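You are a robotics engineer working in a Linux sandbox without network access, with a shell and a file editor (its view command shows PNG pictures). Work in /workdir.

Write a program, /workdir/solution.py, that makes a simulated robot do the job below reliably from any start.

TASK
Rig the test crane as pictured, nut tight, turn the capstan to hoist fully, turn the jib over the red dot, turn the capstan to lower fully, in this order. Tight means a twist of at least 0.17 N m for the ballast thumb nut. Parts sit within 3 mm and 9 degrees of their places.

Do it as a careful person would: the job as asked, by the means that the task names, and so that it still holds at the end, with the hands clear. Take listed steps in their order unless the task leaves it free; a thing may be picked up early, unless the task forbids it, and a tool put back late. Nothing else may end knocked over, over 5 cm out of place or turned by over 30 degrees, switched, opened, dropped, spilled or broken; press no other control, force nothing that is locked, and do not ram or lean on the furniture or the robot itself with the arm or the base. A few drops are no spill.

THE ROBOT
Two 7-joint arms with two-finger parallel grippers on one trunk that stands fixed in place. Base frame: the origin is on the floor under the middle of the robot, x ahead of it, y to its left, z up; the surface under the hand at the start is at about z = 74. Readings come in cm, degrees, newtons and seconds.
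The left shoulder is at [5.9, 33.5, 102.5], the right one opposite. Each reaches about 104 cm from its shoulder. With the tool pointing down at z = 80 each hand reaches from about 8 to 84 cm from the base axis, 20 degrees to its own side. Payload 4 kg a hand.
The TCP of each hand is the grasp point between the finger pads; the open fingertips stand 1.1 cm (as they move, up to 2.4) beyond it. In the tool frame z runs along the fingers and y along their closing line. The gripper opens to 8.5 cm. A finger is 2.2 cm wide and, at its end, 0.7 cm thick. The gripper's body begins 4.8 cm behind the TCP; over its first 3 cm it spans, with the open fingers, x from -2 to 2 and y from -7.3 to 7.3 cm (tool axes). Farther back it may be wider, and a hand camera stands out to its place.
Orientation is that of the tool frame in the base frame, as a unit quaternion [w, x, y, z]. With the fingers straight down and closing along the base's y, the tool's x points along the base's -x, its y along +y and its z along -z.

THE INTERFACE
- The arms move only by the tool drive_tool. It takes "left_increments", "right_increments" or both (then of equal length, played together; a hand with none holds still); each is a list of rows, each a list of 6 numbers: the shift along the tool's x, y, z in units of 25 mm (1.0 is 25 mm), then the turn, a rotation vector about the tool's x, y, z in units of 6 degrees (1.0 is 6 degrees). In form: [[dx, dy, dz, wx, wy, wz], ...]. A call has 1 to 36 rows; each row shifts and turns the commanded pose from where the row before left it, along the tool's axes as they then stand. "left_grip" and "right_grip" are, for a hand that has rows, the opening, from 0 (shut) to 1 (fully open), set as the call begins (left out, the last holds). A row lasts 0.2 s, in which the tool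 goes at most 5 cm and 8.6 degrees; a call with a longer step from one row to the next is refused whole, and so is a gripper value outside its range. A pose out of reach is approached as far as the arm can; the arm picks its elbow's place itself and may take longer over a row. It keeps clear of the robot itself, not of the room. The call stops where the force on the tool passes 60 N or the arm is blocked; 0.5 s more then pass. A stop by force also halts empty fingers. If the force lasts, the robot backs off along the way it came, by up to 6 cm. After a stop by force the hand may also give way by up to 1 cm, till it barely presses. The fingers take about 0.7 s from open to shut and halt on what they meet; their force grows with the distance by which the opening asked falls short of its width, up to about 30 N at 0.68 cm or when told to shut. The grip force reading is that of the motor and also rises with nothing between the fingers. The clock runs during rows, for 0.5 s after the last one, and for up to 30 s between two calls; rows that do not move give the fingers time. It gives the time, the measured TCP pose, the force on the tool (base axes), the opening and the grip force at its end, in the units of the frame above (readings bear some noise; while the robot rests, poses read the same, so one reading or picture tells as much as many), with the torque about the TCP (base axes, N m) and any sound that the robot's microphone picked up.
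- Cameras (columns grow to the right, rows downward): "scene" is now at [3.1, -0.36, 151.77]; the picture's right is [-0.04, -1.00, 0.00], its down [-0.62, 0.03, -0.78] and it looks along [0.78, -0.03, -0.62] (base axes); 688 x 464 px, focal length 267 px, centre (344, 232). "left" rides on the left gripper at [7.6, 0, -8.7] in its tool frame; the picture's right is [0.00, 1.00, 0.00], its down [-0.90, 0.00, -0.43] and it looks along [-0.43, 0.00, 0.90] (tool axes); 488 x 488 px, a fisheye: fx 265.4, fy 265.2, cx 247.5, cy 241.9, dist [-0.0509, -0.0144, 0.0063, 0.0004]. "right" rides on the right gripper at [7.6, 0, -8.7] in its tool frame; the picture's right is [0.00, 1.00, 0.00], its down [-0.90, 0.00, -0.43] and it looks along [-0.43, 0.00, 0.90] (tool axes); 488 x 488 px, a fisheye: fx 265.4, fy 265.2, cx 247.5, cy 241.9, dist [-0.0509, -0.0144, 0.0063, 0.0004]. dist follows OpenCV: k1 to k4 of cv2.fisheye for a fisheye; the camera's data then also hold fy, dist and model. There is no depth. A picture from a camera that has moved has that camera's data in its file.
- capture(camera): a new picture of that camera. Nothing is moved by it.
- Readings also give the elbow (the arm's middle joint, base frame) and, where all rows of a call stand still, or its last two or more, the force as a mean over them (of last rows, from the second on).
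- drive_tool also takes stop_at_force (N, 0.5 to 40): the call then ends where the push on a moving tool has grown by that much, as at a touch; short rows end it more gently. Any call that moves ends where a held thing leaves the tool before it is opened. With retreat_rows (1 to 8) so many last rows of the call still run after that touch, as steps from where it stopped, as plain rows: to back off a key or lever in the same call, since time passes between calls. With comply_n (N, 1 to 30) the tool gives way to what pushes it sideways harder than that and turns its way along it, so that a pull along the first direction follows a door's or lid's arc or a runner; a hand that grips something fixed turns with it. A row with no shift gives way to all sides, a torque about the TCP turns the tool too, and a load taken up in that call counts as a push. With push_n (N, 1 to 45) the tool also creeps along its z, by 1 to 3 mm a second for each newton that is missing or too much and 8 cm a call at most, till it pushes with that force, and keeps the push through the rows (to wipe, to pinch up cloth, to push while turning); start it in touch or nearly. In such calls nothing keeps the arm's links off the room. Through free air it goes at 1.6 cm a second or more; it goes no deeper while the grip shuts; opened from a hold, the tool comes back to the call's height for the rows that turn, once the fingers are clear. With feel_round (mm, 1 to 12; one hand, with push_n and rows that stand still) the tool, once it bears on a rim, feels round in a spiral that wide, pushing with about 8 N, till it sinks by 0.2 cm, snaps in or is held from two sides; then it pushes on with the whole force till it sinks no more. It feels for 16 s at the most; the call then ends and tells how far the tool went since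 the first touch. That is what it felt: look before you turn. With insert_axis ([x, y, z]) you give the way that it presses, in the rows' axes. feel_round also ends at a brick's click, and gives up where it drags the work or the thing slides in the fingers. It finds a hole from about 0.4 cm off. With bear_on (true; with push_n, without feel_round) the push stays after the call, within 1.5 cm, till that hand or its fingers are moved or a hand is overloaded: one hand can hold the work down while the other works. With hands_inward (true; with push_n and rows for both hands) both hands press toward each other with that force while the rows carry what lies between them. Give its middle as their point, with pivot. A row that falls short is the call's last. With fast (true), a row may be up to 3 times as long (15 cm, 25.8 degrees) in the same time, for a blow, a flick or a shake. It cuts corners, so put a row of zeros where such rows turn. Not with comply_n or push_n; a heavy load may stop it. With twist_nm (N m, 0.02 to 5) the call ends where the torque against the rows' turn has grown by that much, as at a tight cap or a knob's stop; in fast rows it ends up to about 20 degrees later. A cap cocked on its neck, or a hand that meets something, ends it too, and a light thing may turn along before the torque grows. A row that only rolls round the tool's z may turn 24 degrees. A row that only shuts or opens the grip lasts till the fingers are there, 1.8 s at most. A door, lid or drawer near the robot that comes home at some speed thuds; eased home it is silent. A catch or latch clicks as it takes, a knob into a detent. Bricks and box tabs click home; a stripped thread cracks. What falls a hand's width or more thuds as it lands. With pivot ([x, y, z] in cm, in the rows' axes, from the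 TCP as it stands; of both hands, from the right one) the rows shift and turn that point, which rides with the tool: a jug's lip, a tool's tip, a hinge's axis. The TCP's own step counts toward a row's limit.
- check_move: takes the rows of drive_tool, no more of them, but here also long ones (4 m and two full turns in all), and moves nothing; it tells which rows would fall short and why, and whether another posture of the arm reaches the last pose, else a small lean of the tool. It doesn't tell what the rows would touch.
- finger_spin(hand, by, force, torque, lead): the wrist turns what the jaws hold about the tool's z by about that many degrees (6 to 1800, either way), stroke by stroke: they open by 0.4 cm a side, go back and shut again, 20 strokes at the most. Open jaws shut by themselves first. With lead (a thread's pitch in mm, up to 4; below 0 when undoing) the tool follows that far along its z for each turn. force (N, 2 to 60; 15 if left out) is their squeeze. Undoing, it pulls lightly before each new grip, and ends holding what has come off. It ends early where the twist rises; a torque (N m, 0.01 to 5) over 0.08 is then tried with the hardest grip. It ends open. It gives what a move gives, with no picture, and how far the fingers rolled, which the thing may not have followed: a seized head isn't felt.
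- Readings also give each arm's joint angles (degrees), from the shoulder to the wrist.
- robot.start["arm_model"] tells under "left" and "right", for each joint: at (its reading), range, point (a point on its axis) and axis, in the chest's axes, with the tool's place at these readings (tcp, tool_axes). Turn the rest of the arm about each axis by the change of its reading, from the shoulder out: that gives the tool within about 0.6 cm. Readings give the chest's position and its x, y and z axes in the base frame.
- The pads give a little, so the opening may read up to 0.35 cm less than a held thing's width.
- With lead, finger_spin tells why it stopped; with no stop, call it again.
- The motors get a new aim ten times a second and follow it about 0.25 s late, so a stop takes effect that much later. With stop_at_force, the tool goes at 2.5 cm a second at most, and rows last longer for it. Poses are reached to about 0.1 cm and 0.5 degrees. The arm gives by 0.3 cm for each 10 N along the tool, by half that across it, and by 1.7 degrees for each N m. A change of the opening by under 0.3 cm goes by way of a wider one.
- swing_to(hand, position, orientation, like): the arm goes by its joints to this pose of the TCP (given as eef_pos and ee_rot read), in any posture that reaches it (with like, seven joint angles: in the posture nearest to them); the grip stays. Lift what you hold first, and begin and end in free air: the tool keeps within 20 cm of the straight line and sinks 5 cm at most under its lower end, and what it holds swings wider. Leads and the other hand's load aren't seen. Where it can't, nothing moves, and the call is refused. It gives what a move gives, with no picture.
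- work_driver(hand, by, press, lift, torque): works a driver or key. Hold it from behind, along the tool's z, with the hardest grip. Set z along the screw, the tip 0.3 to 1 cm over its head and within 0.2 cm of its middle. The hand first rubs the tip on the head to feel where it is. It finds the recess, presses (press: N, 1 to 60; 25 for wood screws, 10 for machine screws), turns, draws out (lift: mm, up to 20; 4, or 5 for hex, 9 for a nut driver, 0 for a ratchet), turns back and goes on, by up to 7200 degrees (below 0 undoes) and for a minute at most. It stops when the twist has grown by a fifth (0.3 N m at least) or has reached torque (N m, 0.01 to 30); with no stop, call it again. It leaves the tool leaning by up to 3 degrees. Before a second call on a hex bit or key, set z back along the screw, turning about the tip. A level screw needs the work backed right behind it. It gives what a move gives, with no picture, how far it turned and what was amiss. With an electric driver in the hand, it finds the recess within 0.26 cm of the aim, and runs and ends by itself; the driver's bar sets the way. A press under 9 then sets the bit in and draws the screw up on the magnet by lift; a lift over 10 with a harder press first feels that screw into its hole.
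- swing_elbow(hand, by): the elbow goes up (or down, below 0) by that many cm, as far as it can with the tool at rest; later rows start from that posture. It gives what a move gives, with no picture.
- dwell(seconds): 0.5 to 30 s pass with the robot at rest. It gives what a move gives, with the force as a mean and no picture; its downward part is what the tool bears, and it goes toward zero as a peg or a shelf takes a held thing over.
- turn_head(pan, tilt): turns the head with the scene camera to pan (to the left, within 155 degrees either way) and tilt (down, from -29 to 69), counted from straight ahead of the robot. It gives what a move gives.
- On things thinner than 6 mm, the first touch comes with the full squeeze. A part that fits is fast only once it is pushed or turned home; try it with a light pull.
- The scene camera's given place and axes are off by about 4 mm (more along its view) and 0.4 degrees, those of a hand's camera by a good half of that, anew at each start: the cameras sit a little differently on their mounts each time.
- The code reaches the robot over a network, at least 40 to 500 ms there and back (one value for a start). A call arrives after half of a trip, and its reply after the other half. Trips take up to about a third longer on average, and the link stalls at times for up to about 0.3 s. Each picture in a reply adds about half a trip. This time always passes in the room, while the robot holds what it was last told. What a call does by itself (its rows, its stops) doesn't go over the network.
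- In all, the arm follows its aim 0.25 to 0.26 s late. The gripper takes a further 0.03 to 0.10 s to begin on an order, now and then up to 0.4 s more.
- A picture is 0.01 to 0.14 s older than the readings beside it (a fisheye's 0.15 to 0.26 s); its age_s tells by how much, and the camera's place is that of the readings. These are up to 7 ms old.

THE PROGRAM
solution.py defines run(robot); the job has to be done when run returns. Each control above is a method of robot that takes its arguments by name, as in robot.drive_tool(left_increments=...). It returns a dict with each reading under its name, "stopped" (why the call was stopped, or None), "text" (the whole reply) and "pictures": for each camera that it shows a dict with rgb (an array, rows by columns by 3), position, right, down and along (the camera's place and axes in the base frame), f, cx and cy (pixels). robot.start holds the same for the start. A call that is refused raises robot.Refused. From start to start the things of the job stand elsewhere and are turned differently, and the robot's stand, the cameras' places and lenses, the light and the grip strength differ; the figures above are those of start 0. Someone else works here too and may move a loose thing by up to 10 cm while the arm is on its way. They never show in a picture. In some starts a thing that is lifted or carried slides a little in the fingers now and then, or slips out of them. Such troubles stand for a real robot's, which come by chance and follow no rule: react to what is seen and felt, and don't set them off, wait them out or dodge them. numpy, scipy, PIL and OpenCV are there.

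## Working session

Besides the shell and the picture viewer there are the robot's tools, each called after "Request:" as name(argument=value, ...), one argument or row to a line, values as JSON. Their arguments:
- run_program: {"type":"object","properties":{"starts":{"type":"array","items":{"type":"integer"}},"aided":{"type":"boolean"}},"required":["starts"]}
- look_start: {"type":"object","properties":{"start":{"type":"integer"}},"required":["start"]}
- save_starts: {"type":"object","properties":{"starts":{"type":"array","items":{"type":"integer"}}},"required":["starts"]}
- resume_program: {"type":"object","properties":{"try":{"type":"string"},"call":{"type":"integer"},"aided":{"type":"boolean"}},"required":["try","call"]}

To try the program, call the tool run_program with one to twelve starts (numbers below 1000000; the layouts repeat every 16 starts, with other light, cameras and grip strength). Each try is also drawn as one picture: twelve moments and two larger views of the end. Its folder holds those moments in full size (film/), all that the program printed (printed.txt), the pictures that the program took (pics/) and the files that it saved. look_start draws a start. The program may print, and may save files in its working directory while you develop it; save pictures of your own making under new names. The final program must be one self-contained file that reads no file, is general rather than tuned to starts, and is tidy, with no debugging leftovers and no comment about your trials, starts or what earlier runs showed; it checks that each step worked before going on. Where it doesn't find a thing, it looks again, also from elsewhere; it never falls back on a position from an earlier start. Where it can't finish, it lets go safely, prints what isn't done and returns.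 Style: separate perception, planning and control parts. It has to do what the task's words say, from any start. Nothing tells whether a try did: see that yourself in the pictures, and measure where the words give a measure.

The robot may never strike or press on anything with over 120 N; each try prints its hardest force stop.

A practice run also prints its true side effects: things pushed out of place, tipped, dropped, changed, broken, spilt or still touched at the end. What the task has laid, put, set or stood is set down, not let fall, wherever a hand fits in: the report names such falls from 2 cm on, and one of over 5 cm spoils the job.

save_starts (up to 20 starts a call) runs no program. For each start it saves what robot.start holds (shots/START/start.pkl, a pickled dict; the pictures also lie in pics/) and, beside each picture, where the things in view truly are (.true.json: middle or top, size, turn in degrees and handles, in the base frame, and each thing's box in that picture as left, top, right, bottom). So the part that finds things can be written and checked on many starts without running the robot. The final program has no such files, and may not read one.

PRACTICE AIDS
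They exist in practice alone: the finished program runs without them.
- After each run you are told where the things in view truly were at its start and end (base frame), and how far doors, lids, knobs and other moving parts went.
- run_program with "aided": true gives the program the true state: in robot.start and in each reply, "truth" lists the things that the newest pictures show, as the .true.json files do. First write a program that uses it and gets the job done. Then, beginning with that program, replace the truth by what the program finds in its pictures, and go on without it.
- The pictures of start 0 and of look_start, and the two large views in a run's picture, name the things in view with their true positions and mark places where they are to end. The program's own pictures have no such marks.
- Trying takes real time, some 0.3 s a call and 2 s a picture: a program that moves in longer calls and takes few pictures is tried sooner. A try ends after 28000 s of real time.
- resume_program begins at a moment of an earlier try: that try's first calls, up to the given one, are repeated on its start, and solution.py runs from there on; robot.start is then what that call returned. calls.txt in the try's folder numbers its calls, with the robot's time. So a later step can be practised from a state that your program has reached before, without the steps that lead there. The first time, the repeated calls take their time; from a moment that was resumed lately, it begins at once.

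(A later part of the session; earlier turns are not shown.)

```bash
cd /workdir && ls && wc -l src/* && cat src/a_geometry.py src/b_shapes.py
```

```text
dev
pics
runs
shots
solution.py
src
start0
tab.py
   95 src/a_geometry.py
  315 src/b_shapes.py
  266 src/c_vision.py
  215 src/d_world.py
  323 src/e_plan.py
  267 src/f_control.py
  471 src/g_job.py
 1952 total
import functools
import itertools
from dataclasses import dataclass, replace

import cv2
import numpy as np
from scipy import ndimage
from scipy.spatial.transform import Rotation

# =============================================================================
# Geometry. Lengths are in cm, angles in degrees, poses are 4 x 4 matrices.
# =============================================================================

X, Y, Z = np.eye(3)


def unit(v):
    v = np.asarray(v, float)
    return v / (np.linalg.norm(v, axis=-1, keepdims=True) + 1e-12)


def wrap(angle, period=360.0):
    return (angle + period / 2) % period - period / 2


def turn(rotvec):
    return cv2.Rodrigues(np.radians(np.asarray(rotvec, float)))[0]


def rotvec_of(rotation):
    return Rotation.from_matrix(rotation[:3, :3]).as_rotvec(degrees=True)


def angle_between(a, b):
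    return float(np.degrees(np.arccos(np.clip(unit(a) @ unit(b), -1, 1))))


def swing_onto(a, b):
    """The rotation vector of the shortest turn that takes direction a to direction b."""
    axis = np.cross(a, b)
    if np.linalg.norm(axis) < 1e-9:
        axis = np.cross(a, X if abs(unit(a)[0]) < 0.9 else Y)
    return unit(axis) * angle_between(a, b)


def pose(position=(0, 0, 0), rotation=None):
    result = np.eye(4)
    result[:3, 3] = position
    if rotation is not None:
        result[:3, :3] = rotation
    return result


def inverse(frame):
    return pose(-frame[:3, :3].T @ frame[:3, 3], frame[:3, :3].T)


def apply(frame, points):
    return np.asarray(points, float) @ frame[:3, :3].T + frame[:3, 3]


def nudged(frame, change):
    """The frame shifted by change[:3] and turned about its origin by change[3:]."""
    return pose(frame[:3, 3] + change[:3], turn(change[3:]) @ frame[:3, :3])


def shifted(frame, offset):
    return pose(frame[:3, 3] + offset, frame[:3, :3])


def difference(frame, reference):
    """The change that nudges the reference into the frame."""
    return np.r_[frame[:3, 3] - reference[:3, 3], rotvec_of(frame[:3, :3] @ reference[:3, :3].T)]


def heading(vector):
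    return float(np.degrees(np.arctan2(vector[1], vector[0])))


def level_distance(a, b):
    return float(np.hypot(a[0] - b[0], a[1] - b[1]))


def steps(low, high, spacing):
    """Middles of equal pieces, each about as long as the spacing."""
    count = max(1, round(abs(high - low) / spacing))
    return low + (np.arange(count) + 0.5) * (high - low) / count




def ring(count):
    """Evenly spaced level directions."""
    angles = np.arange(count) * 2 * np.pi / count
    return np.stack([np.cos(angles), np.sin(angles), 0 * angles], -1)
# =============================================================================
# Shapes of the things: solids, their outlines and their coloured surfaces.
# =============================================================================


@dataclass
class Box:
    low: tuple
    high: tuple
    colour: str = ""
    outlined: bool = True

    def blocks(self, origin, offsets):
        """Where along origin + t * offset each ray enters the box (inf if never)."""
        enter, leave = -np.inf, np.inf
        for axis in range(3):
            scale = 1 / (offsets[:, axis] + 1e-12)
            a, b = (self.low[axis] - origin[..., axis]) * scale, (self.high[axis] - origin[..., axis]) * scale
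            enter, leave = np.maximum(enter, np.minimum(a, b)), np.minimum(leave, np.maximum(a, b))
        return np.where((enter < leave) & (leave > 0), enter, np.inf)

    def edges(self, spacing):
        """Rows of point, tangent and the normals of the two faces that meet there."""
        bounds, rows = np.array([self.low, self.high], float), []
        for axis, i, j in itertools.product(range(3), range(2), range(2)):
            a, b = (axis + 1) % 3, (axis + 2) % 3
            along = steps(bounds[0, axis] + 0.1, bounds[1, axis] - 0.1, spacing)
            row = np.zeros((len(along), 4, 3))
            row[:, 0, axis], row[:, 0, a], row[:, 0, b] = along, bounds[i, a], bounds[j, b]
            row[:, 1, axis], row[:, 2, a], row[:, 3, b] = 1, 2 * i - 1, 2 * j - 1
            rows.append(row)
        return np.concatenate(rows)

    def surface(self, spacing):
        """Rows of point and normal; the normal is as long as the patch is large."""
        bounds, rows = np.array([self.low, self.high], float), []
        size = bounds[1] - bounds[0]
        for axis, side in itertools.product(range(3), range(2)):
            a, b = (axis + 1) % 3, (axis + 2) % 3
            u, v = np.meshgrid(steps(*bounds[:, a], spacing), steps(*bounds[:, b], spacing))
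            row = np.zeros((u.size, 2, 3))
            row[:, 0, a], row[:, 0, b], row[:, 0, axis] = u.ravel(), v.ravel(), bounds[side, axis]
            row[:, 1, axis] = (2 * side - 1) * size[a] * size[b] / u.size
            rows.append(row)
        return np.concatenate(rows)

    def corners(self):
        return np.array(list(itertools.product(*zip(self.low, self.high))), float)

    def contains(self, points, margin=0.0):
        return ((points > np.array(self.low) - margin) & (points < np.array(self.high) + margin)).all(-1)


@dataclass
class Cylinder:
    """An upright cylinder."""
    x: float
    y: float
    bottom: float
    top: float
    radius: float
    colour: str = ""
    outlined: bool = True

    def blocks(self, origin, offsets):
        x, y, (dx, dy, dz) = origin[..., 0] - self.x, origin[..., 1] - self.y, offsets.T + 1e-12
        a, b = dx * dx + dy * dy, x * dx + y * dy
        square = b * b - a * (x * x + y * y - self.radius ** 2)
        root = np.sqrt(np.maximum(square, 0))
        low, high = (self.bottom - origin[..., 2]) / dz, (self.top - origin[..., 2]) / dz
        enter = np.maximum((-b - root) / a, np.minimum(low, high))
        leave = np.minimum((-b + root) / a, np.maximum(low, high))
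        return np.where((square > 0) & (enter < leave) & (leave > 0), enter, np.inf)

    def edges(self, spacing):
        out, rows = ring(max(10, round(6.3 * self.radius / spacing))), []
        for z, normal in ((self.bottom, -Z), (self.top, Z)):
            points = (self.x, self.y, z) + self.radius * out
            rows.append(np.stack([points, np.cross(Z, out), out, 0 * out + normal], 1))
        out = ring(24)
        lean = np.tan(np.pi / 24) * np.cross(Z, out)
        for z in steps(self.bottom + 0.05, self.top - 0.05, spacing):
            rows.append(np.stack([(self.x, self.y, z) + self.radius * out, 0 * out + Z, out + lean, out - lean], 1))
        return np.concatenate(rows)

    def surface(self, spacing):
        out, rows = ring(max(6, round(6.3 * self.radius / spacing))), []
        heights, radii = steps(self.bottom, self.top, spacing), steps(0, self.radius, spacing)
        area = 6.3 * self.radius * (self.top - self.bottom) / len(out) / len(heights)
        for z in heights:
            rows.append(np.stack([(self.x, self.y, z) + self.radius * out, area * out], 1))
        for radius in radii:
            out = ring(max(3, round(6.3 * radius / spacing)))
            area = 6.3 * radius * self.radius / len(radii) / len(out)
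            for z, normal in ((self.bottom, -Z), (self.top, Z)):
                rows.append(np.stack([(self.x, self.y, z) + radius * out, 0 * out + area * normal], 1))
        return np.concatenate(rows)

    def corners(self):
        rim = self.radius * ring(24)
        return np.concatenate([rim + (self.x, self.y, z) for z in (self.bottom, self.top)])

    def contains(self, points, margin=0.0):
        radial = np.hypot(points[..., 0] - self.x, points[..., 1] - self.y)
        return ((radial < self.radius + margin) & (points[..., 2] > self.bottom - margin)
                & (points[..., 2] < self.top + margin))


class Placed:
    """A solid that stands in a frame of its own."""

    def __init__(self, frame, solid):
        self.frame, self.back, self.solid = frame, inverse(frame), solid
        self.colour, self.outlined = solid.colour, solid.outlined

    def carried(self, rows):
        rows = rows @ self.frame[:3, :3].T
        rows[:, 0] += self.frame[:3, 3]
        return rows

    def blocks(self, origin, offsets):
        return self.solid.blocks(apply(self.back, origin), offsets @ self.frame[:3, :3])

    def edges(self, spacing):
        return self.carried(self.solid.edges(spacing))

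    def surface(self, spacing):
        return self.carried(self.solid.surface(spacing))

    def corners(self):
        return apply(self.frame, self.solid.corners())

    def contains(self, points, margin=0.0):
        return self.solid.contains(apply(self.back, points), margin)


class Shape:
    """Solids that belong together. rests are the directions that can point up when it lies still;
    period is the turn about its z after which it is the same again (0 if it is round)."""

    def __init__(self, name, solids, spacing, colour="", rests=(Z,), period=360):
        self.name, self.solids, self.spacing = name, solids, spacing
        self.colour, self.rests, self.period = colour, unit(rests), period
        self.corners = np.concatenate([solid.corners() for solid in solids])
        self.bounds = Box(self.corners.min(0), self.corners.max(0))
        self.middle = (self.bounds.low + self.bounds.high) / 2
        self.radius = np.linalg.norm(self.corners - self.middle, axis=1).max()
        self.patches, self.patch_owners = self.bare([solid.surface(1.5 * spacing) for solid in solids])
        self.colours = np.array([solid.colour for solid in solids])[self.patch_owners]
        self.edges, self.edge_owners = self.bare([solid.edges(spacing)[:None if solid.outlined else 0]
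                                                  for solid in solids])
        self.sharp = (self.edges[:, 2] * self.edges[:, 3]).sum(1) < 0.5
        self.cloud = np.concatenate([self.patches[:, 0], self.edges[self.sharp, 0], self.corners])

    def bare(self, groups):
        """The rows of all the solids that no other solid covers, and whose they are."""
        rows, owners = np.concatenate(groups), np.repeat(range(len(groups)), [len(group) for group in groups])
        outside = rows[:, 0] + 0.005 * unit(rows[:, 1] if rows.shape[1] == 2 else rows[:, 2] + rows[:, 3])
        covered = np.any([solid.contains(outside) for solid in self.solids], 0)
        return rows[~covered], owners[~covered]

    def blocks(self, origin, offsets):
        entry = self.bounds.blocks(origin, offsets)
        near = np.isfinite(entry)
        if near.any():
            entry[near] = np.min([solid.blocks(origin, offsets[near]) for solid in self.solids], 0)
        return entry

    def unhidden(self, eyes, points, owners):
        offsets = points - eyes
        offsets -= 0.06 * unit(offsets)
        return np.all([(solid.blocks(eyes, offsets) > 1) | (owners == index)
                       for index, solid in enumerate(self.solids)], 0)

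    def outline(self, eyes):
        """The edge points that show, as indices of eye and of edge, and which of them are rims."""
        points, normals = self.edges[:, 0], self.edges[:, 2:]
        facing = [eyes @ normals[:, side].T - (points * normals[:, side]).sum(1) for side in (0, 1)]
        least = np.minimum(*facing)
        rim = (np.maximum(*facing) > 0) & (least < 0)
        crease = self.sharp & (least > 0.25 * np.linalg.norm(eyes - self.middle, axis=1, keepdims=True))
        eye, edge = np.nonzero(rim | crease)
        shown = self.unhidden(eyes[eye], points[edge], self.edge_owners[edge])
        return eye[shown], edge[shown], rim[eye, edge][shown]

    def faces(self, eyes):
        """The patches that show, as indices of eye and of patch, and how large they look."""
        points, normals = self.patches[:, 0], self.patches[:, 1]
        eye, patch = np.nonzero(eyes @ normals.T > (points * normals).sum(1))
        shown = self.unhidden(eyes[eye], points[patch], self.patch_owners[patch])
        eye, patch = eye[shown], patch[shown]
        return eye, patch, (normals[patch] * unit(eyes[eye] - points[patch])).sum(1)


@dataclass(eq=False)
class Thing:
    shape: Shape
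    pose: np.ndarray

    @property
    def middle(self):
        return apply(self.pose, self.shape.middle)

    @property
    def tilt(self):
        return angle_between(self.pose[:3, 2], Z)

    @property
    def corners(self):
        return apply(self.pose, self.shape.corners)

    def blocks(self, origin, offsets):
        return self.shape.blocks(apply(inverse(self.pose), origin), offsets @ self.pose[:3, :3])

    def moved(self, change):
        """The thing shifted by change[:3] and turned about its middle by change[3:]."""
        around = pose(self.middle)
        return Thing(self.shape, nudged(around, change) @ inverse(around) @ self.pose)


def fingertip(width):
    """How far the fingertips stand beyond the TCP at this opening."""
    return min(2.39, np.sqrt(5.715 ** 2 - (width / 2 - 0.49) ** 2) - 3.234)


@functools.cache
def gripper(width):
    """The fingers at this opening and the gripper's body, in the tool frame."""
    tip, boxes = fingertip(width), [Box((-2, -4, -7.8), (2, 4, -4.8))]
    links = max(6.5 - width / 2, 3.1)
    for side in (-1, 1):
        for x, inner, outer, back, front in ((1.15, 0, 0.8, 0.9, 0), (1.15, 0, 1.3, 2.3, 0.9), (1.15, 0, 2.0, 4.2, 2.3),
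                                             (2.0, -0.3, 1.2, 7.5, 4.2), (1.4, 1.2, links, 9.0, 4.2)):
            y = sorted(side * (width / 2 + np.array([inner, outer])))
            boxes.append(Box((-x, y[0], tip - back), (x, y[1], tip - front)))
    return Shape("gripper", boxes, 1.0)


FULL_OPENING = 8.5
PAD_HALF_WIDTH = 1.15
UPPER_ARM, FOREARM, WRIST_BACK = 42.0, 31.4, 31.0
WRIST = Shape("wrist and camera", [
    Cylinder(0, 0, -16, -7.8, 4.5),
    Cylinder(0, 0, -WRIST_BACK - 6, -16, 6.0),
    Box((0, -4, -15), (10.5, 4, -7.2)),
], 1.5)
NOMINAL_MOUNT = pose((7.6, 0, -8.7), np.array([Y, unit([-0.9026, 0, -0.4304]), unit([-0.4304, 0, 0.9026])]).T)

TABLE = 74.0
DECK_HEIGHT = 6.68
PLATE_HEIGHT = 1.3
JIB_REACH = 14.8
CAPSTAN = np.array([-3.4, 0, 0])
STUD = np.array([-8.98, 0, 0])

# The crane's turning part: origin on the deck over the pivot, x along the jib.
CRANE = Shape("crane", [
    Box((-10.64, -5.155, -0.48), (4.94, 5.155, 0), "green"),
    Box((0.12, 3.10, 0), (3.85, 4.47, 0.74), "black"),
    Box((1.53, -4.36, 0), (3.86, -3.00, 0.72), "black"),
    Cylinder(CAPSTAN[0], 0, 0, 2.45, 1.8, outlined=False),
    Cylinder(CAPSTAN[0], 0, 2.45, 2.56, 1.8, "white"),
    Cylinder(CAPSTAN[0], 0, 2.56, 3.28, 0.684),
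    Cylinder(CAPSTAN[0], 0, 3.28, 4.12, 0.265),
    Cylinder(STUD[0], 0, 0, 4.38, 0.26),
    Cylinder(STUD[0], 1.99, 0, 3.48, 0.226),
    Cylinder(STUD[0], -1.99, 0, 3.48, 0.226),
    Box((1.0, -1.4, 0), (3.6, 1.4, 2.2), outlined=False),
    Placed(pose((2.7, 0, 1), turn(Y * 34)), Box((-1.25, -1.3, 0), (1.25, 1.3, 22.3), outlined=False)),
], 0.3, "green")
# What stands still under it, in the same frame while the jib is at home.
SITE = Shape("test site", [
    Box((-17.5, -10, -DECK_HEIGHT), (17.5, 17, PLATE_HEIGHT - DECK_HEIGHT)),
    Box((-7, -6.5, PLATE_HEIGHT - DECK_HEIGHT), (7, 6.5, -0.5), outlined=False),
], 0.7)
WORKS = Shape("what stands on the deck", CRANE.solids[1:], 2.0)
TRACKS = Shape("tracks", [Box((-7, -6.5, PLATE_HEIGHT - DECK_HEIGHT), (7, 6.5, -0.5))], 2.0)
ROPE = Shape("rope", [Box((JIB_REACH - 0.9, -0.9, -4), (JIB_REACH + 0.9, 0.9, 19))], 0.7)
HOOK = Shape("hook block", [Box((-0.5, -0.5, -0.75), (0.5, 0.5, 0.75), "yellow")], 0.15, "yellow")
DOT = Shape("red dot", [Cylinder(0, 0, 0, 0.02, 2.35, "red")], 0.3, "red", period=0)
DOT_SURROUND = Shape("red dot", [Cylinder(0, 0, 0, 0.02, 2.9)], 2.0)
BOARD = Shape("parts board", [Box((-12.5, -10.5, 0), (12.5, 10.5, 0.6), "blue")], 0.6, "blue", period=180)
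BOARD_PINS = Shape("pin on the board, whichever way round it lies",
                   [Cylinder(0.25 * side, -6.5 * side, 0.6, 1.4, 0.45) for side in (-1, 1)], 0.3)
LEAFLET = Shape("leaflet", [
    Placed(pose((-9.65, 0, 0), turn(Y * 28)), Box((0, -21, 0), (0.05, 21, 30.0), "print")),
], 1.0, "print")

SLAB = Shape("ballast slab", [
    Box((-1.5, -2.9, 0), (1.5, 2.9, 1.2), "yellow"),
    *(Cylinder(0, y, -0.01, 1.21, radius) for y, radius in ((-2, 0.29), (0, 0.34), (2, 0.29))),
], 0.22, "yellow", rests=(Z, X, Y), period=180)
NUT = Shape("thumb nut", [
    Cylinder(0, 0, 0.55, 1.5, 1.2, "brass"),
    Cylinder(0, 0, 0, 0.55, 0.6, "brass"),
    Cylinder(0, 0, -0.01, 1.51, 0.3),
], 0.15, "brass", rests=(Z, -Z, X, (0.68, 0, 0.74)), period=0)
HOOD = Shape("engine hood", [
    Box((-2.5, -1.25, 0), (2.5, 1.25, 2.45), "green"),
    Box((-2.05, -0.86, 2.45), (-0.22, 0.86, 2.46), "striped", outlined=False),
    Cylinder(1.25, 0, 2.45, 3.2, 0.26, "not green"),
], 0.22, "green", rests=(Z, (0.21, 0, -0.98), X, -X, Y, -Y))
STACK = Shape("exhaust stack", [
    Cylinder(0, 0, 0, 2.62, 0.64, "dim"),
    Cylinder(0, 0, 2.62, 2.94, 0.45, outlined=False),
    Cylinder(0, 0, 2.94, 3.8, 0.29, "speck"),
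], 0.13, "speck", rests=(Z, X), period=0)
CAB = Shape("cab", [
    Box((-1.775, -1.25, 0), (1.775, 1.25, 3.75), "green"),
    Box((-1.87, -1.33, 3.75), (1.99, 1.33, 3.97), "white"),
    Box((0.63, -0.89, 3.97), (1.69, 0.89, 3.98), "black"),
    Box((-0.2, -1.26, 2.1), (1.5, 1.26, 3.4), "not green"),
    Box((1.775, -1.0, 1.55), (1.785, 1.0, 3.45), "not green"),
], 0.22, "green", rests=(Z, -Z, X, -X, Y, -Y))
KNOB = Shape("capstan knob", [Cylinder(0, 0, 0, 1.8, 1.48, "red")], 0.18, "red", rests=(Z, X), period=0)
```

```bash
cd /workdir && cat src/c_vision.py src/d_world.py
```

```text
# =============================================================================
# Perception: pictures, and the fitting of shapes to them.
# =============================================================================


def ramp(value, zero, one):
    return np.clip((value - zero) / (one - zero), 0, 1)


def colour_evidence(rgb):
    """For each colour of the shapes, how much each pixel speaks for it (above 0) or against it."""
    image = cv2.GaussianBlur(rgb.astype(np.float32), (0, 0), 0.6) + 2
    red, green, blue = image.transpose(2, 0, 1)
    light = image.mean(2)
    hue, warmth = (green - blue) / np.maximum(red - blue, 1), (red - blue) / red
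    pallor = image.min(2) / image.max(2)
    around = cv2.medianBlur(light.clip(0, 255).astype(np.uint8), 41) + np.float32(2)
    filled = cv2.morphologyEx(light, cv2.MORPH_CLOSE, cv2.getStructuringElement(cv2.MORPH_ELLIPSE, (17, 17)))
    contrast = cv2.GaussianBlur(np.abs(light - cv2.GaussianBlur(light, (0, 0), 1.5)), (0, 0), 1.5) / light
    yellow = ramp(hue + warmth, 1.13, 1.27) * ramp(warmth, 0.12, 0.2) * ramp(hue, 0.4, 0.5) * ramp(hue, 1.25, 1.1)
    greenness = ramp((green - np.maximum(red, blue)) / (green + 6), 0.03, 0.13)
    blueness = (blue - red) / (blue + 10)
    cast = np.median(blueness[(pallor > 0.6) & (light > 20) & (light < 240)])
    paper = cv2.dilate(ramp(pallor, 0.6, 0.7) * ramp(light, 110, 150), np.ones((3, 3)))
    return {
        "yellow": 2 * yellow - 1,
        "brass": 2 * np.maximum(yellow, 0.7 * ramp(light, 215, 240)) - 1,
        "red": 2 * ramp(hue, 0.35, 0.2) * ramp((red - green) / (red + 10), 0.25, 0.4) - 1,
        "green": 2 * greenness - 1,
        "not green": 1.5 - 2.5 * greenness,
        "blue": 2 * ramp(blueness - cast, 0.22, 0.33) - 1,
        "white": ramp(pallor, 0.55, 0.7) * ramp(light / around, 0.9, 1.3) * 1.5 - 0.5 - greenness,
        "black": 2 * ramp(light / around, 0.88, 0.6) * ramp(pallor, 0.3, 0.5) - 1,
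        "speck": 3 * ramp(light / filled, 0.8, 0.55) * ramp(pallor, 0.35, 0.55) - 1,
        "dim": ramp(light / around, 1.0, 0.8) - 0.5 - greenness - yellow,
        "striped": 3.5 * ramp(contrast, 0.01, 0.06) - 0.3,
        "print": 1.5 * paper * cv2.dilate(ramp(contrast, 0.03, 0.08), np.ones((15, 15))) - 0.5,
    }


def edge_evidence(image):
    """The edge through each pixel, as a vector at twice the angle of its normal and at most 1 long."""
    soft = cv2.GaussianBlur(image, (0, 0), 0.7)
    dx, dy = cv2.Sobel(soft, -1, 1, 0, scale=1 / 8), cv2.Sobel(soft, -1, 0, 1, scale=1 / 8)
    energy = (dx * dx + dy * dy).sum(2)
    return np.stack([(dx * dx - dy * dy).sum(2), 2 * (dx * dy).sum(2)]) / (energy + 0.03 ** 2)


def lookup(image, pixels, blend=cv2.INTER_LINEAR):
    pixels = np.asarray(pixels, np.float32)
    return cv2.remap(image, pixels[..., 0], pixels[..., 1], blend, borderMode=cv2.BORDER_REPLICATE)


@dataclass
class Mount:
    """Where a camera sits on what carries it."""
    frame: np.ndarray


class View:
    """A picture and the pose of the camera's carrier; width is the opening of the fingers in it."""

    def __init__(self, picture, carrier, mount, width=None):
        self.carrier, self.mount = carrier, mount
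        self.focal = np.array([picture["f"], picture.get("fy", picture["f"])])
        self.centre = np.array([picture["cx"], picture["cy"]])
        self.fisheye = picture["dist"] if picture.get("model") == "fisheye" else None
        self.image = picture["rgb"].astype(np.float32) / 255
        self.colours, self.edges = colour_evidence(picture["rgb"]), edge_evidence(self.image)
        self.in_front = [] if width is None else [Thing(gripper(round(width, 1)), carrier)]

    @property
    def frame(self):
        return self.carrier @ self.mount.frame

    @property
    def eye(self):
        return self.frame[:3, 3]

    def project(self, points):
        frame = self.frame
        x, y, z = np.moveaxis((points - frame[:3, 3]) @ frame[:3, :3], -1, 0)
        if self.fisheye is None:
            scale = 1 / np.maximum(z, 1e-3)
        else:
            radial = np.sqrt(x * x + y * y) + 1e-9
            angle = np.minimum(np.arctan2(radial, z), 1.3)
            scale = angle * np.polyval([*self.fisheye[::-1], 1], angle * angle) / radial
        return self.centre + self.focal * np.stack([x * scale, y * scale], -1)

    def linearise(self, points):
        """The points' pixels, and how these move for each cm along the base's axes."""
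        pixels = self.project(points + 0.01 * np.eye(4, 3)[:, None])
        return pixels[3], 100 * (pixels[:3] - pixels[3]).transpose(1, 0, 2)

    def sees(self, points, things=()):
        """Which of the points lie in the picture, hidden neither by the hand nor by the things."""
        pixels = self.project(points)
        seen = ((pixels > 4) & (pixels < np.array(self.image.shape[1::-1]) - 5)).all(-1)
        if self.fisheye is not None:
            seen &= np.linalg.norm(pixels - self.centre, axis=-1) < 0.95 * self.focal[0]
        offsets = points - self.eye
        offsets = offsets - 0.08 * unit(offsets)
        for thing in [*self.in_front, *things]:
            if seen.any():
                seen[seen] = thing.blocks(self.eye, offsets[seen]) > 1
        return seen

    def eyes(self, poses):
        return np.einsum("kji,kj->ki", poses[:, :3, :3], self.eye - poses[:, :3, 3])

    def outline(self, shape, poses, others):
        """The edge points that show of a shape in each of the poses: which pose, the point, its pixel,
        how that moves, the edge's normal in the picture and whether it is a rim."""
        which, edge, rim = shape.outline(self.eyes(poses))
        points, tangents = np.einsum("nij,nkj->kni", poses[which, :3, :3], shape.edges[edge, :2])
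        points = points + poses[which, :3, 3]
        seen = self.sees(points, others)
        pixels, moves = self.linearise(points[seen])
        along = unit(np.einsum("ni,nij->nj", tangents[seen], moves))
        return which[seen], points[seen], pixels, moves, along[:, ::-1] * (-1, 1), rim[seen]

    def find_edges(self, pixels, normals, reach):
        """How far along its normal the best edge lies from each pixel, and how strong it is."""
        offsets = np.arange(-reach - 1, reach + 1.01, 0.5)
        lines = pixels[:, None] + offsets[:, None] * normals[:, None]
        beside = normals[:, None, ::-1] * (-1, 1)
        profiles = np.mean([lookup(self.image, lines + k * beside, cv2.INTER_CUBIC) for k in (-1, 0, 1)], 0)
        slope = 2 * np.linalg.norm(ndimage.gaussian_filter1d(profiles, 1.0, 1, order=1, mode="nearest"), axis=-1)
        before, here, after = slope[:, :-2], slope[:, 1:-1], slope[:, 2:]
        merit = ((here >= before) & (here > after)) * here * np.exp(-(offsets[1:-1] / reach) ** 2)
        best = np.arange(len(pixels)), merit.argmax(1)
        fraction = (before - after)[best] / np.minimum((before - 2 * here + after)[best], -1e-9) / 2
        return offsets[1:-1][best[1]] + fraction.clip(-1, 1) / 2, here[best] * (merit[best] > 0)


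def gather(image, pixels, moves, offsets):
    """The image's values at each pixel (rows) once its point is shifted by each offset (columns)."""
    columns, rows = (np.float32(pixels[:, axis, None]) + np.float32(moves[:, :, axis]) @ np.float32(offsets.T)
                     for axis in (0, 1))
    pieces = [cv2.remap(image, columns[i:i + 30000], rows[i:i + 30000], cv2.INTER_LINEAR)
              for i in range(0, len(rows), 30000)]
    return np.concatenate(pieces) if pieces else rows


def rate(shape, poses, view, others, offsets):
    """The evidence for a shape in each of the poses (rows), shifted by each of the offsets (columns).
    Also, for the first of them, what was found and what was sought of its colour, rim and area."""
    def total(which, weights, values):
        return np.float32((which == np.arange(len(poses))[:, None]) * weights) @ values

    which, patch, areas = shape.faces(view.eyes(poses))
    points = np.einsum("nij,nj->ni", poses[which, :3, :3], shape.patches[patch, 0]) + poses[which, :3, 3]
    seen = view.sees(points, others)
    scores, tally = np.zeros((len(poses), len(offsets))), np.zeros((3, 2))
    tally[2] = areas[seen].sum(), areas.sum()
    for colour in set(shape.colours[patch[seen]]) - {""}:
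        mine = seen & (shape.colours[patch] == colour)
        found = total(which[mine], areas[mine], gather(view.colours[colour], *view.linearise(points[mine]), offsets))
        scores += found
        if colour == shape.colour:
            tally[0] = (found[0, 0] + areas[mine].sum()) / 2, areas[mine].sum()
    which, _, pixels, moves, normals, rim = view.outline(shape, poses, others)
    doubled = normals[:, 0] ** 2 - normals[:, 1] ** 2, 2 * normals.prod(1)
    edges = sum(gather(image, pixels, moves, offsets) * np.float32(part[:, None])
                for image, part in zip(view.edges, doubled))
    tally[1] = edges[rim, 0].sum(), rim.sum()
    weight = 0.3 * shape.radius * shape.spacing
    return scores + total(which, weight, edges - np.float32(0.1 + 0.3 * rim[:, None])), tally


@dataclass
class Match:
    """How well pictures bear out a thing: a score, and the shares found of its colour, rim and area."""
    thing: Thing
    score: float
    colour: float
    rim: float
    shown: float


def judge(thing, views, others):
    scores, tallies = zip(*(rate(thing.shape, thing.pose[None], view, others, np.zeros((1, 3))) for view in views))
    found, sought = np.sum(tallies, 0).T
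    return Match(thing, float(np.sum(scores)), *(found / (sought + 1e-6)))


def slack(shift, height, tilt, yaw):
    """How far a pose may be off, as standard deviations along and about the base's axes."""
    return np.array([shift, shift, height, tilt, tilt, yaw], float)


def adjust(things, slacks, views, others, reaches, mount=None, axes=np.eye(3)):
    """Shift and turn the things, and the mount if one is given, till their outlines lie on the edges
    in the views. reaches says how far off edges are looked for in each round (pixels)."""
    count = len(things) + (mount is not None)
    spread = np.concatenate([*slacks, *([slack(0.3, 0.3, 0.5, 0.5)] if mount else [])])
    gone, six_axes = np.zeros(6 * count), np.kron(np.eye(2), axes)
    for reach in reaches:
        slopes, gaps, weights = [np.zeros((0, 6 * count))], [np.zeros(0)], [np.zeros(0)]
        for view, (index, thing) in itertools.product(views, enumerate(things)):
            rest = [*others, *things[:index], *things[index + 1:]]
            _, points, pixels, moves, normals, rim = view.outline(thing.shape, thing.pose[None], rest)
            if not len(points):
                continue
            gap, strength = view.find_edges(pixels, normals, reach)
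            pull = np.einsum("nij,nj->ni", moves, normals)
            slope = np.zeros((len(points), count, 6))
            slope[:, index] = np.c_[pull, np.radians(np.cross(points - thing.middle, pull))] @ six_axes
            if mount is not None:
                slope[:, -1] = -np.c_[pull, np.radians(np.cross(points - view.eye, pull))] \
                    @ np.kron(np.eye(2), view.carrier[:3, :3])
            slopes.append(slope.reshape(len(points), -1))
            gaps.append(gap)
            weights.append(ramp(strength, 0.006, 0.04) * np.where(rim, 1.0, 0.4))
        slope, gap, weight = map(np.concatenate, (slopes, gaps, weights))
        change = np.zeros(6 * count)
        for _ in range(8):
            trust = weight / (1 + ((gap - slope @ change) / (reach / 5)) ** 2)
            change = np.linalg.solve(slope.T @ (slope * trust[:, None]) + np.diag(spread ** -2),
                                     slope.T @ (trust * gap) - gone / spread ** 2)
        gone += change
        things = [thing.moved(six_axes @ part) for thing, part in zip(things, change.reshape(-1, 6))]
        if mount is not None:
            mount.frame = nudged(mount.frame, change[-6:])
    return things


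def grid(span, spacing):
    """Level offsets that cover a square."""
    ticks = np.arange(-round(span / spacing), round(span / spacing) + 1) * spacing
    return np.stack(np.meshgrid(ticks, ticks, 0.0, indexing="ij"), -1).reshape(-1, 3)


def slide(shape, poses, view, others, span):
    """Each of the poses shifted level, within a span, to where the view bears it out best; and the scores."""
    poses = np.array(poses)
    for spacing in (max(span / 5, shape.spacing), shape.spacing / 2):
        offsets = grid(span, spacing)
        scores, _ = rate(shape, poses, view, others, offsets)
        poses[:, :3, 3] += offsets[scores.argmax(1)]
        span = 0.6 * spacing
    return poses, scores.max(1)


def blobs(view, colour, centre, span, height, known, apart=False):
    """Middles and areas of the patches of a colour, as they fall on a level at that height, without what
    the known things account for. With apart, patches that touch a known thing are left out whole."""
    points = grid(span + 5, 0.2) + (centre[0], centre[1], height)
    square = (round(np.sqrt(len(points))),) * 2
    marked = lookup(view.colours[colour], view.project(points).reshape(*square, 2)).ravel() > 0
    free = marked.copy()
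    free[free] = view.sees(points[free])
    for thing in known:
        free[free] = np.isinf(thing.blocks(view.eye, points[free] - view.eye))
    if apart:
        labels = ndimage.label(marked.reshape(square))[0].ravel()
        free &= ~np.isin(labels, labels[marked & ~free])
    image = ndimage.binary_opening(free.reshape(square), np.ones((2, 2)))
    labels = (ndimage.label(ndimage.binary_dilation(image, np.ones((3, 3))))[0] * image).ravel()
    counts = np.bincount(labels)
    sums = np.stack([np.bincount(labels, column) for column in points.T], -1)
    found = [(sums[i] / counts[i], counts[i] * 0.04) for i in np.argsort(-counts) if i and counts[i]]
    return [(spot, area) for spot, area in found if np.abs(spot[:2] - centre[:2]).max() < span]


# =============================================================================
# Perception: what stands where on the table.
# =============================================================================


class World:
    """The things found so far. The fitted parts are posed in the crane's frame, the loose ones in the
    base frame. doubt is how far the fixtures may be off."""

    def __init__(self, crane, dot, board, leaflet):
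        self.crane, self.dot, self.board, self.leaflet = crane, dot, board, leaflet
        self.site = Thing(SITE, crane.pose)
        self.fitted, self.loose, self.doubt = [], [], 1.5

    def move_crane(self, frame):
        """The jib turns by itself, but the site shifts with it."""
        shift = frame[:3, 3] - self.crane.pose[:3, 3]
        self.site, self.dot = (Thing(thing.shape, shifted(thing.pose, shift)) for thing in (self.site, self.dot))
        self.crane = Thing(self.crane.shape, frame)

    def add_fitted(self, part):
        self.fitted.append(part)
        solids = [*self.crane.shape.solids, *(Placed(part.pose, solid) for solid in part.shape.solids)]
        self.crane = Thing(Shape(CRANE.name, solids, CRANE.spacing, CRANE.colour), self.crane.pose)

    def on_crane(self, thing):
        return Thing(thing.shape, self.crane.pose @ thing.pose)

    def fixtures(self):
        return [thing for thing in (self.crane, self.site, self.board, self.leaflet) if thing]

    def details(self):
        return [Thing(ROPE, self.crane.pose), Thing(BOARD_PINS, self.board.pose)]

    def clutter(self, colour):
        """What could be taken for a part of that colour; not the plain surfaces that one may lie on."""
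        known = [Thing(CRANE if colour == "green" else WORKS, self.crane.pose), Thing(TRACKS, self.site.pose),
                 Thing(DOT_SURROUND, self.dot.pose), self.leaflet, *self.details(), *map(self.on_crane, self.fitted)]
        return [thing for thing in known if thing]

    def ground(self, points):
        """Height of the surface under each point."""
        points = np.atleast_2d(points)
        heights = np.full(len(points), TABLE)
        for thing in (self.board, self.site, self.crane):
            slab = thing.shape.solids[0]
            local = apply(inverse(thing.pose), points)
            over = ((local[:, :2] > slab.low[:2]) & (local[:, :2] < slab.high[:2])).all(1)
            if thing is self.crane:
                over &= local[:, 2] > -1
            heights[over] = thing.pose[2, 3] + slab.high[2]
        return heights

    def ground_seen(self, eye, spot):
        """Height of the surface on which a small thing lies that shows toward the spot."""
        line = eye + np.outer((TABLE + 1 + np.arange(8, -0.1, -0.2) - eye[2]) / (spot[2] - eye[2]), spot - eye)
        heights = self.ground(line)
        return heights[np.argmax(line[:, 2] <= heights + 1.1)]

    def lies_level(self, part):
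        """Whether the part's foot is on one surface, not across an edge."""
        corners = part.corners
        foot = corners[corners[:, 2] < corners[:, 2].min() + 0.3]
        return np.ptp(self.ground(np.r_[foot, [part.middle]])) < 0.1


def laid(shape, rotation, eye, toward, ground):
    """The shape so turned, lying on the ground with its middle on the sight line from the eye."""
    lift = -((shape.corners - shape.middle) @ rotation[2]).min()
    middle = eye + (toward - eye) * (ground + lift - eye[2]) / (toward[2] - eye[2])
    return pose(middle - rotation @ shape.middle, rotation)


def resting_turns(shape, spacing=15):
    for up in shape.rests:
        if abs(up[2]) > 0.999:
            period = shape.period
        else:
            period = 180 if shape in (SLAB, KNOB) else 360
        yield [turn(Z * yaw) @ turn(swing_onto(up, Z)) for yaw in range(0, max(period, 1), spacing)]


def guesses(shapes, view, spot, ground, others, count, eye):
    """The few resting poses of the shapes near a spot that fit the view best."""
    found = []
    for shape in shapes:
        for turns in resting_turns(shape):
            poses = [laid(shape, rotation, eye, spot, ground) for rotation in turns]
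            poses, scores = slide(shape, poses, view, others, min(8, 0.85 * shape.radius))
            peaks = (scores >= np.roll(scores, 1)) & (scores >= np.roll(scores, -1))
            found += [(Thing(shape, poses[i]), scores[i]) for i in np.flatnonzero(peaks)]
    return [thing for thing, _ in sorted(found, key=lambda pair: -pair[1])[:count]]


def refind(thing, views, others, span, swing):
    """A level thing, looked for within a span of its pose and within a swing of its heading."""
    turned = [thing.moved(np.r_[0, 0, 0, 0, 0, yaw]).pose for yaw in np.arange(-swing, swing + 0.1, 2.0)]
    poses, scores = slide(thing.shape, turned, views[0], others, span)
    best, = adjust([Thing(thing.shape, poses[scores.argmax()])], [slack(1, 0.01, 0.01, 3)], views, others, (5, 3, 2))
    return judge(best, views, others)


def find_fixture(shape, view, height, others, centre=(65, 0), span=55):
    """A level thing whose origin is at that height, within a span of the centre; None if it doesn't show."""
    matches = []
    coloured = shape.patches[shape.colours == shape.colour, 0].mean(0)
    for spot, area in blobs(view, shape.colour, centre, span, height + coloured[2], others)[:3]:
        if area > 2 * shape.radius:
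            for guess in guesses([shape], view, spot, height + shape.bounds.low[2], others, 2, spot + 100 * Z):
                matches.append(refind(guess, [view], others, 3, 8))
    matches = [match for match in matches if match.rim > 0.3]
    return max(matches, key=lambda match: match.score).thing if matches else None


def find_world(view):
    """The fixtures in a picture of the whole table; None unless it shows those that the job needs."""
    crane = find_fixture(CRANE, view, TABLE + DECK_HEIGHT, [])
    if not crane:
        return None
    dot = find_fixture(DOT, view, TABLE + PLATE_HEIGHT, [crane], crane.pose[:3, 3], JIB_REACH + 2)
    board = find_fixture(BOARD, view, TABLE, [crane])
    if not dot or not board:
        return None
    return World(crane, dot, board, find_fixture(LEAFLET, view, TABLE, [crane, board, Thing(SITE, crane.pose)]))


def fit_part(guess, views, world, others):
    """The guess made exact. It is kept level unless it lies across an edge or clearly leans."""
    ground = world.ground(guess.middle)[0]
    guess = Thing(guess.shape, shifted(guess.pose, Z * (ground - guess.corners[:, 2].min())))
    level, = adjust([guess], [slack(0.6, 0.1, 0.3, 10)], views, others, (5, 3, 2))
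    free, = adjust([level], [slack(0.6, 0.5, 12, 10)], views, others, (4, 4, 3, 2))
    level, free = judge(level, views, others), judge(free, views, others)
    margin = 0.1 if world.lies_level(level.thing) else 0.0
    return free if free.score > level.score + margin * abs(level.score) else level


def merit(match):
    """A match's score; where the pictures leave a doubt, a part is taken to stand the right way up."""
    return match.score + 0.05 * abs(match.score) * (match.thing.tilt < 30)


def is_convincing(match):
    return match.colour > 0.55 and match.rim > (0.4 if match.thing.shape is STACK else 0.5) and match.shown > 0.6


def recognise(shapes, views, spot, world, others, earlier=()):
    """The part that best explains what the first view shows toward a spot; earlier ones are tried too."""
    ground = world.ground_seen(views[0].eye, spot)
    tried = [*guesses(shapes, views[0], spot, ground, others, 6, views[0].eye), *earlier]
    return max((fit_part(guess, views, world, others) for guess in tried), key=merit)


# The colours that give parts away: the parts that have them, and the patch's least and greatest area.
GIVEAWAYS = {"yellow": ((SLAB, NUT), 0.8, 70), "green": ((HOOD, CAB), 1.5, 70),
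             "red": ((KNOB,), 2, 25), "speck": ((STACK,), 0.15, 7)}


def lookalikes(shape):
    return next(shapes for shapes, _, _ in GIVEAWAYS.values() if shape in shapes)


def scan(view, centre, span, world, wanted):
    """Parts not yet known that the view shows within a span of the centre, of the wanted kinds or like them."""
    found = []
    for colour, (shapes, least, most) in GIVEAWAYS.items():
        tried = []
        while set(shapes) & set(wanted) and len(tried) < 8:
            known = world.clutter(colour) + world.loose + found
            patches = blobs(view, colour, centre, span, TABLE + 1.5, known, apart=colour == "speck")
            spots = [spot for spot, area in patches
                     if least < area < most and all(level_distance(spot, old) > 1 for old in tried)]
            if not spots:
                break
            tried.append(spots[0])
            match = recognise(shapes, [view], spots[0], world, world.fixtures() + world.loose + found)
            if is_convincing(match) and all(level_distance(match.thing.middle, part.middle) > 1.5
                                            for part in world.loose + found):
                found.append(match.thing)
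    return found


def fit_held(held, view, others):
    """A part as it really sits in the fingers, which leave it free to slide only along their pads."""
    tool = view.carrier
    thing, = adjust([Thing(held.shape, tool @ held.pose)], [np.array([0.2, 0.03, 0.1, 0.3, 2.5, 0.3])],
                    [view], others, (6, 4, 3, 2), axes=tool[:3, :3])
    match = judge(thing, [view], others)
    return replace(match, thing=Thing(held.shape, inverse(tool) @ thing.pose))


def fit_on_peg(part, lead_in, views, world):
    """The best match for a part at its home on the crane, or up to its lead-in above that."""
    others = world.fixtures()
    home = world.on_crane(part)
    fits = [adjust([home.moved(np.r_[0, 0, gap, 0, 0, 0])], [slack(0.1, 0.2, 1.5, 2)], views, others, (4, 3, 2))[0]
            for gap in np.arange(0, lead_in + 0.2, 0.4)]
    return max((judge(fit, views, others) for fit in fits), key=lambda match: match.score)


def hook_height(views, world):
    """How high over the deck the hook block hangs; None if it doesn't show."""
    hook = Thing(HOOK, world.crane.pose @ pose((JIB_REACH, 0, 0)))
    others = [Thing(TRACKS, world.site.pose), world.crane]
    offsets = np.concatenate([grid(0.3, 0.1) + Z * height for height in np.arange(-2.6, 6.7, 0.1)])
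    best = None
    for height in np.arange(-2, 6.1, 2.0):
        near = offsets[np.abs(offsets[:, 2] - height) <= 1] - Z * height
        there = shifted(hook.pose, Z * height)
        scores = sum(rate(HOOK, there[None], view, others, near)[0][0] for view in views)
        match = judge(Thing(HOOK, shifted(there, near[scores.argmax()])), views, others)
        best = match if best is None or match.score > best.score else best
    return best.thing.pose[2, 3] - world.crane.pose[2, 3] if best.colour > 0.5 else None
```

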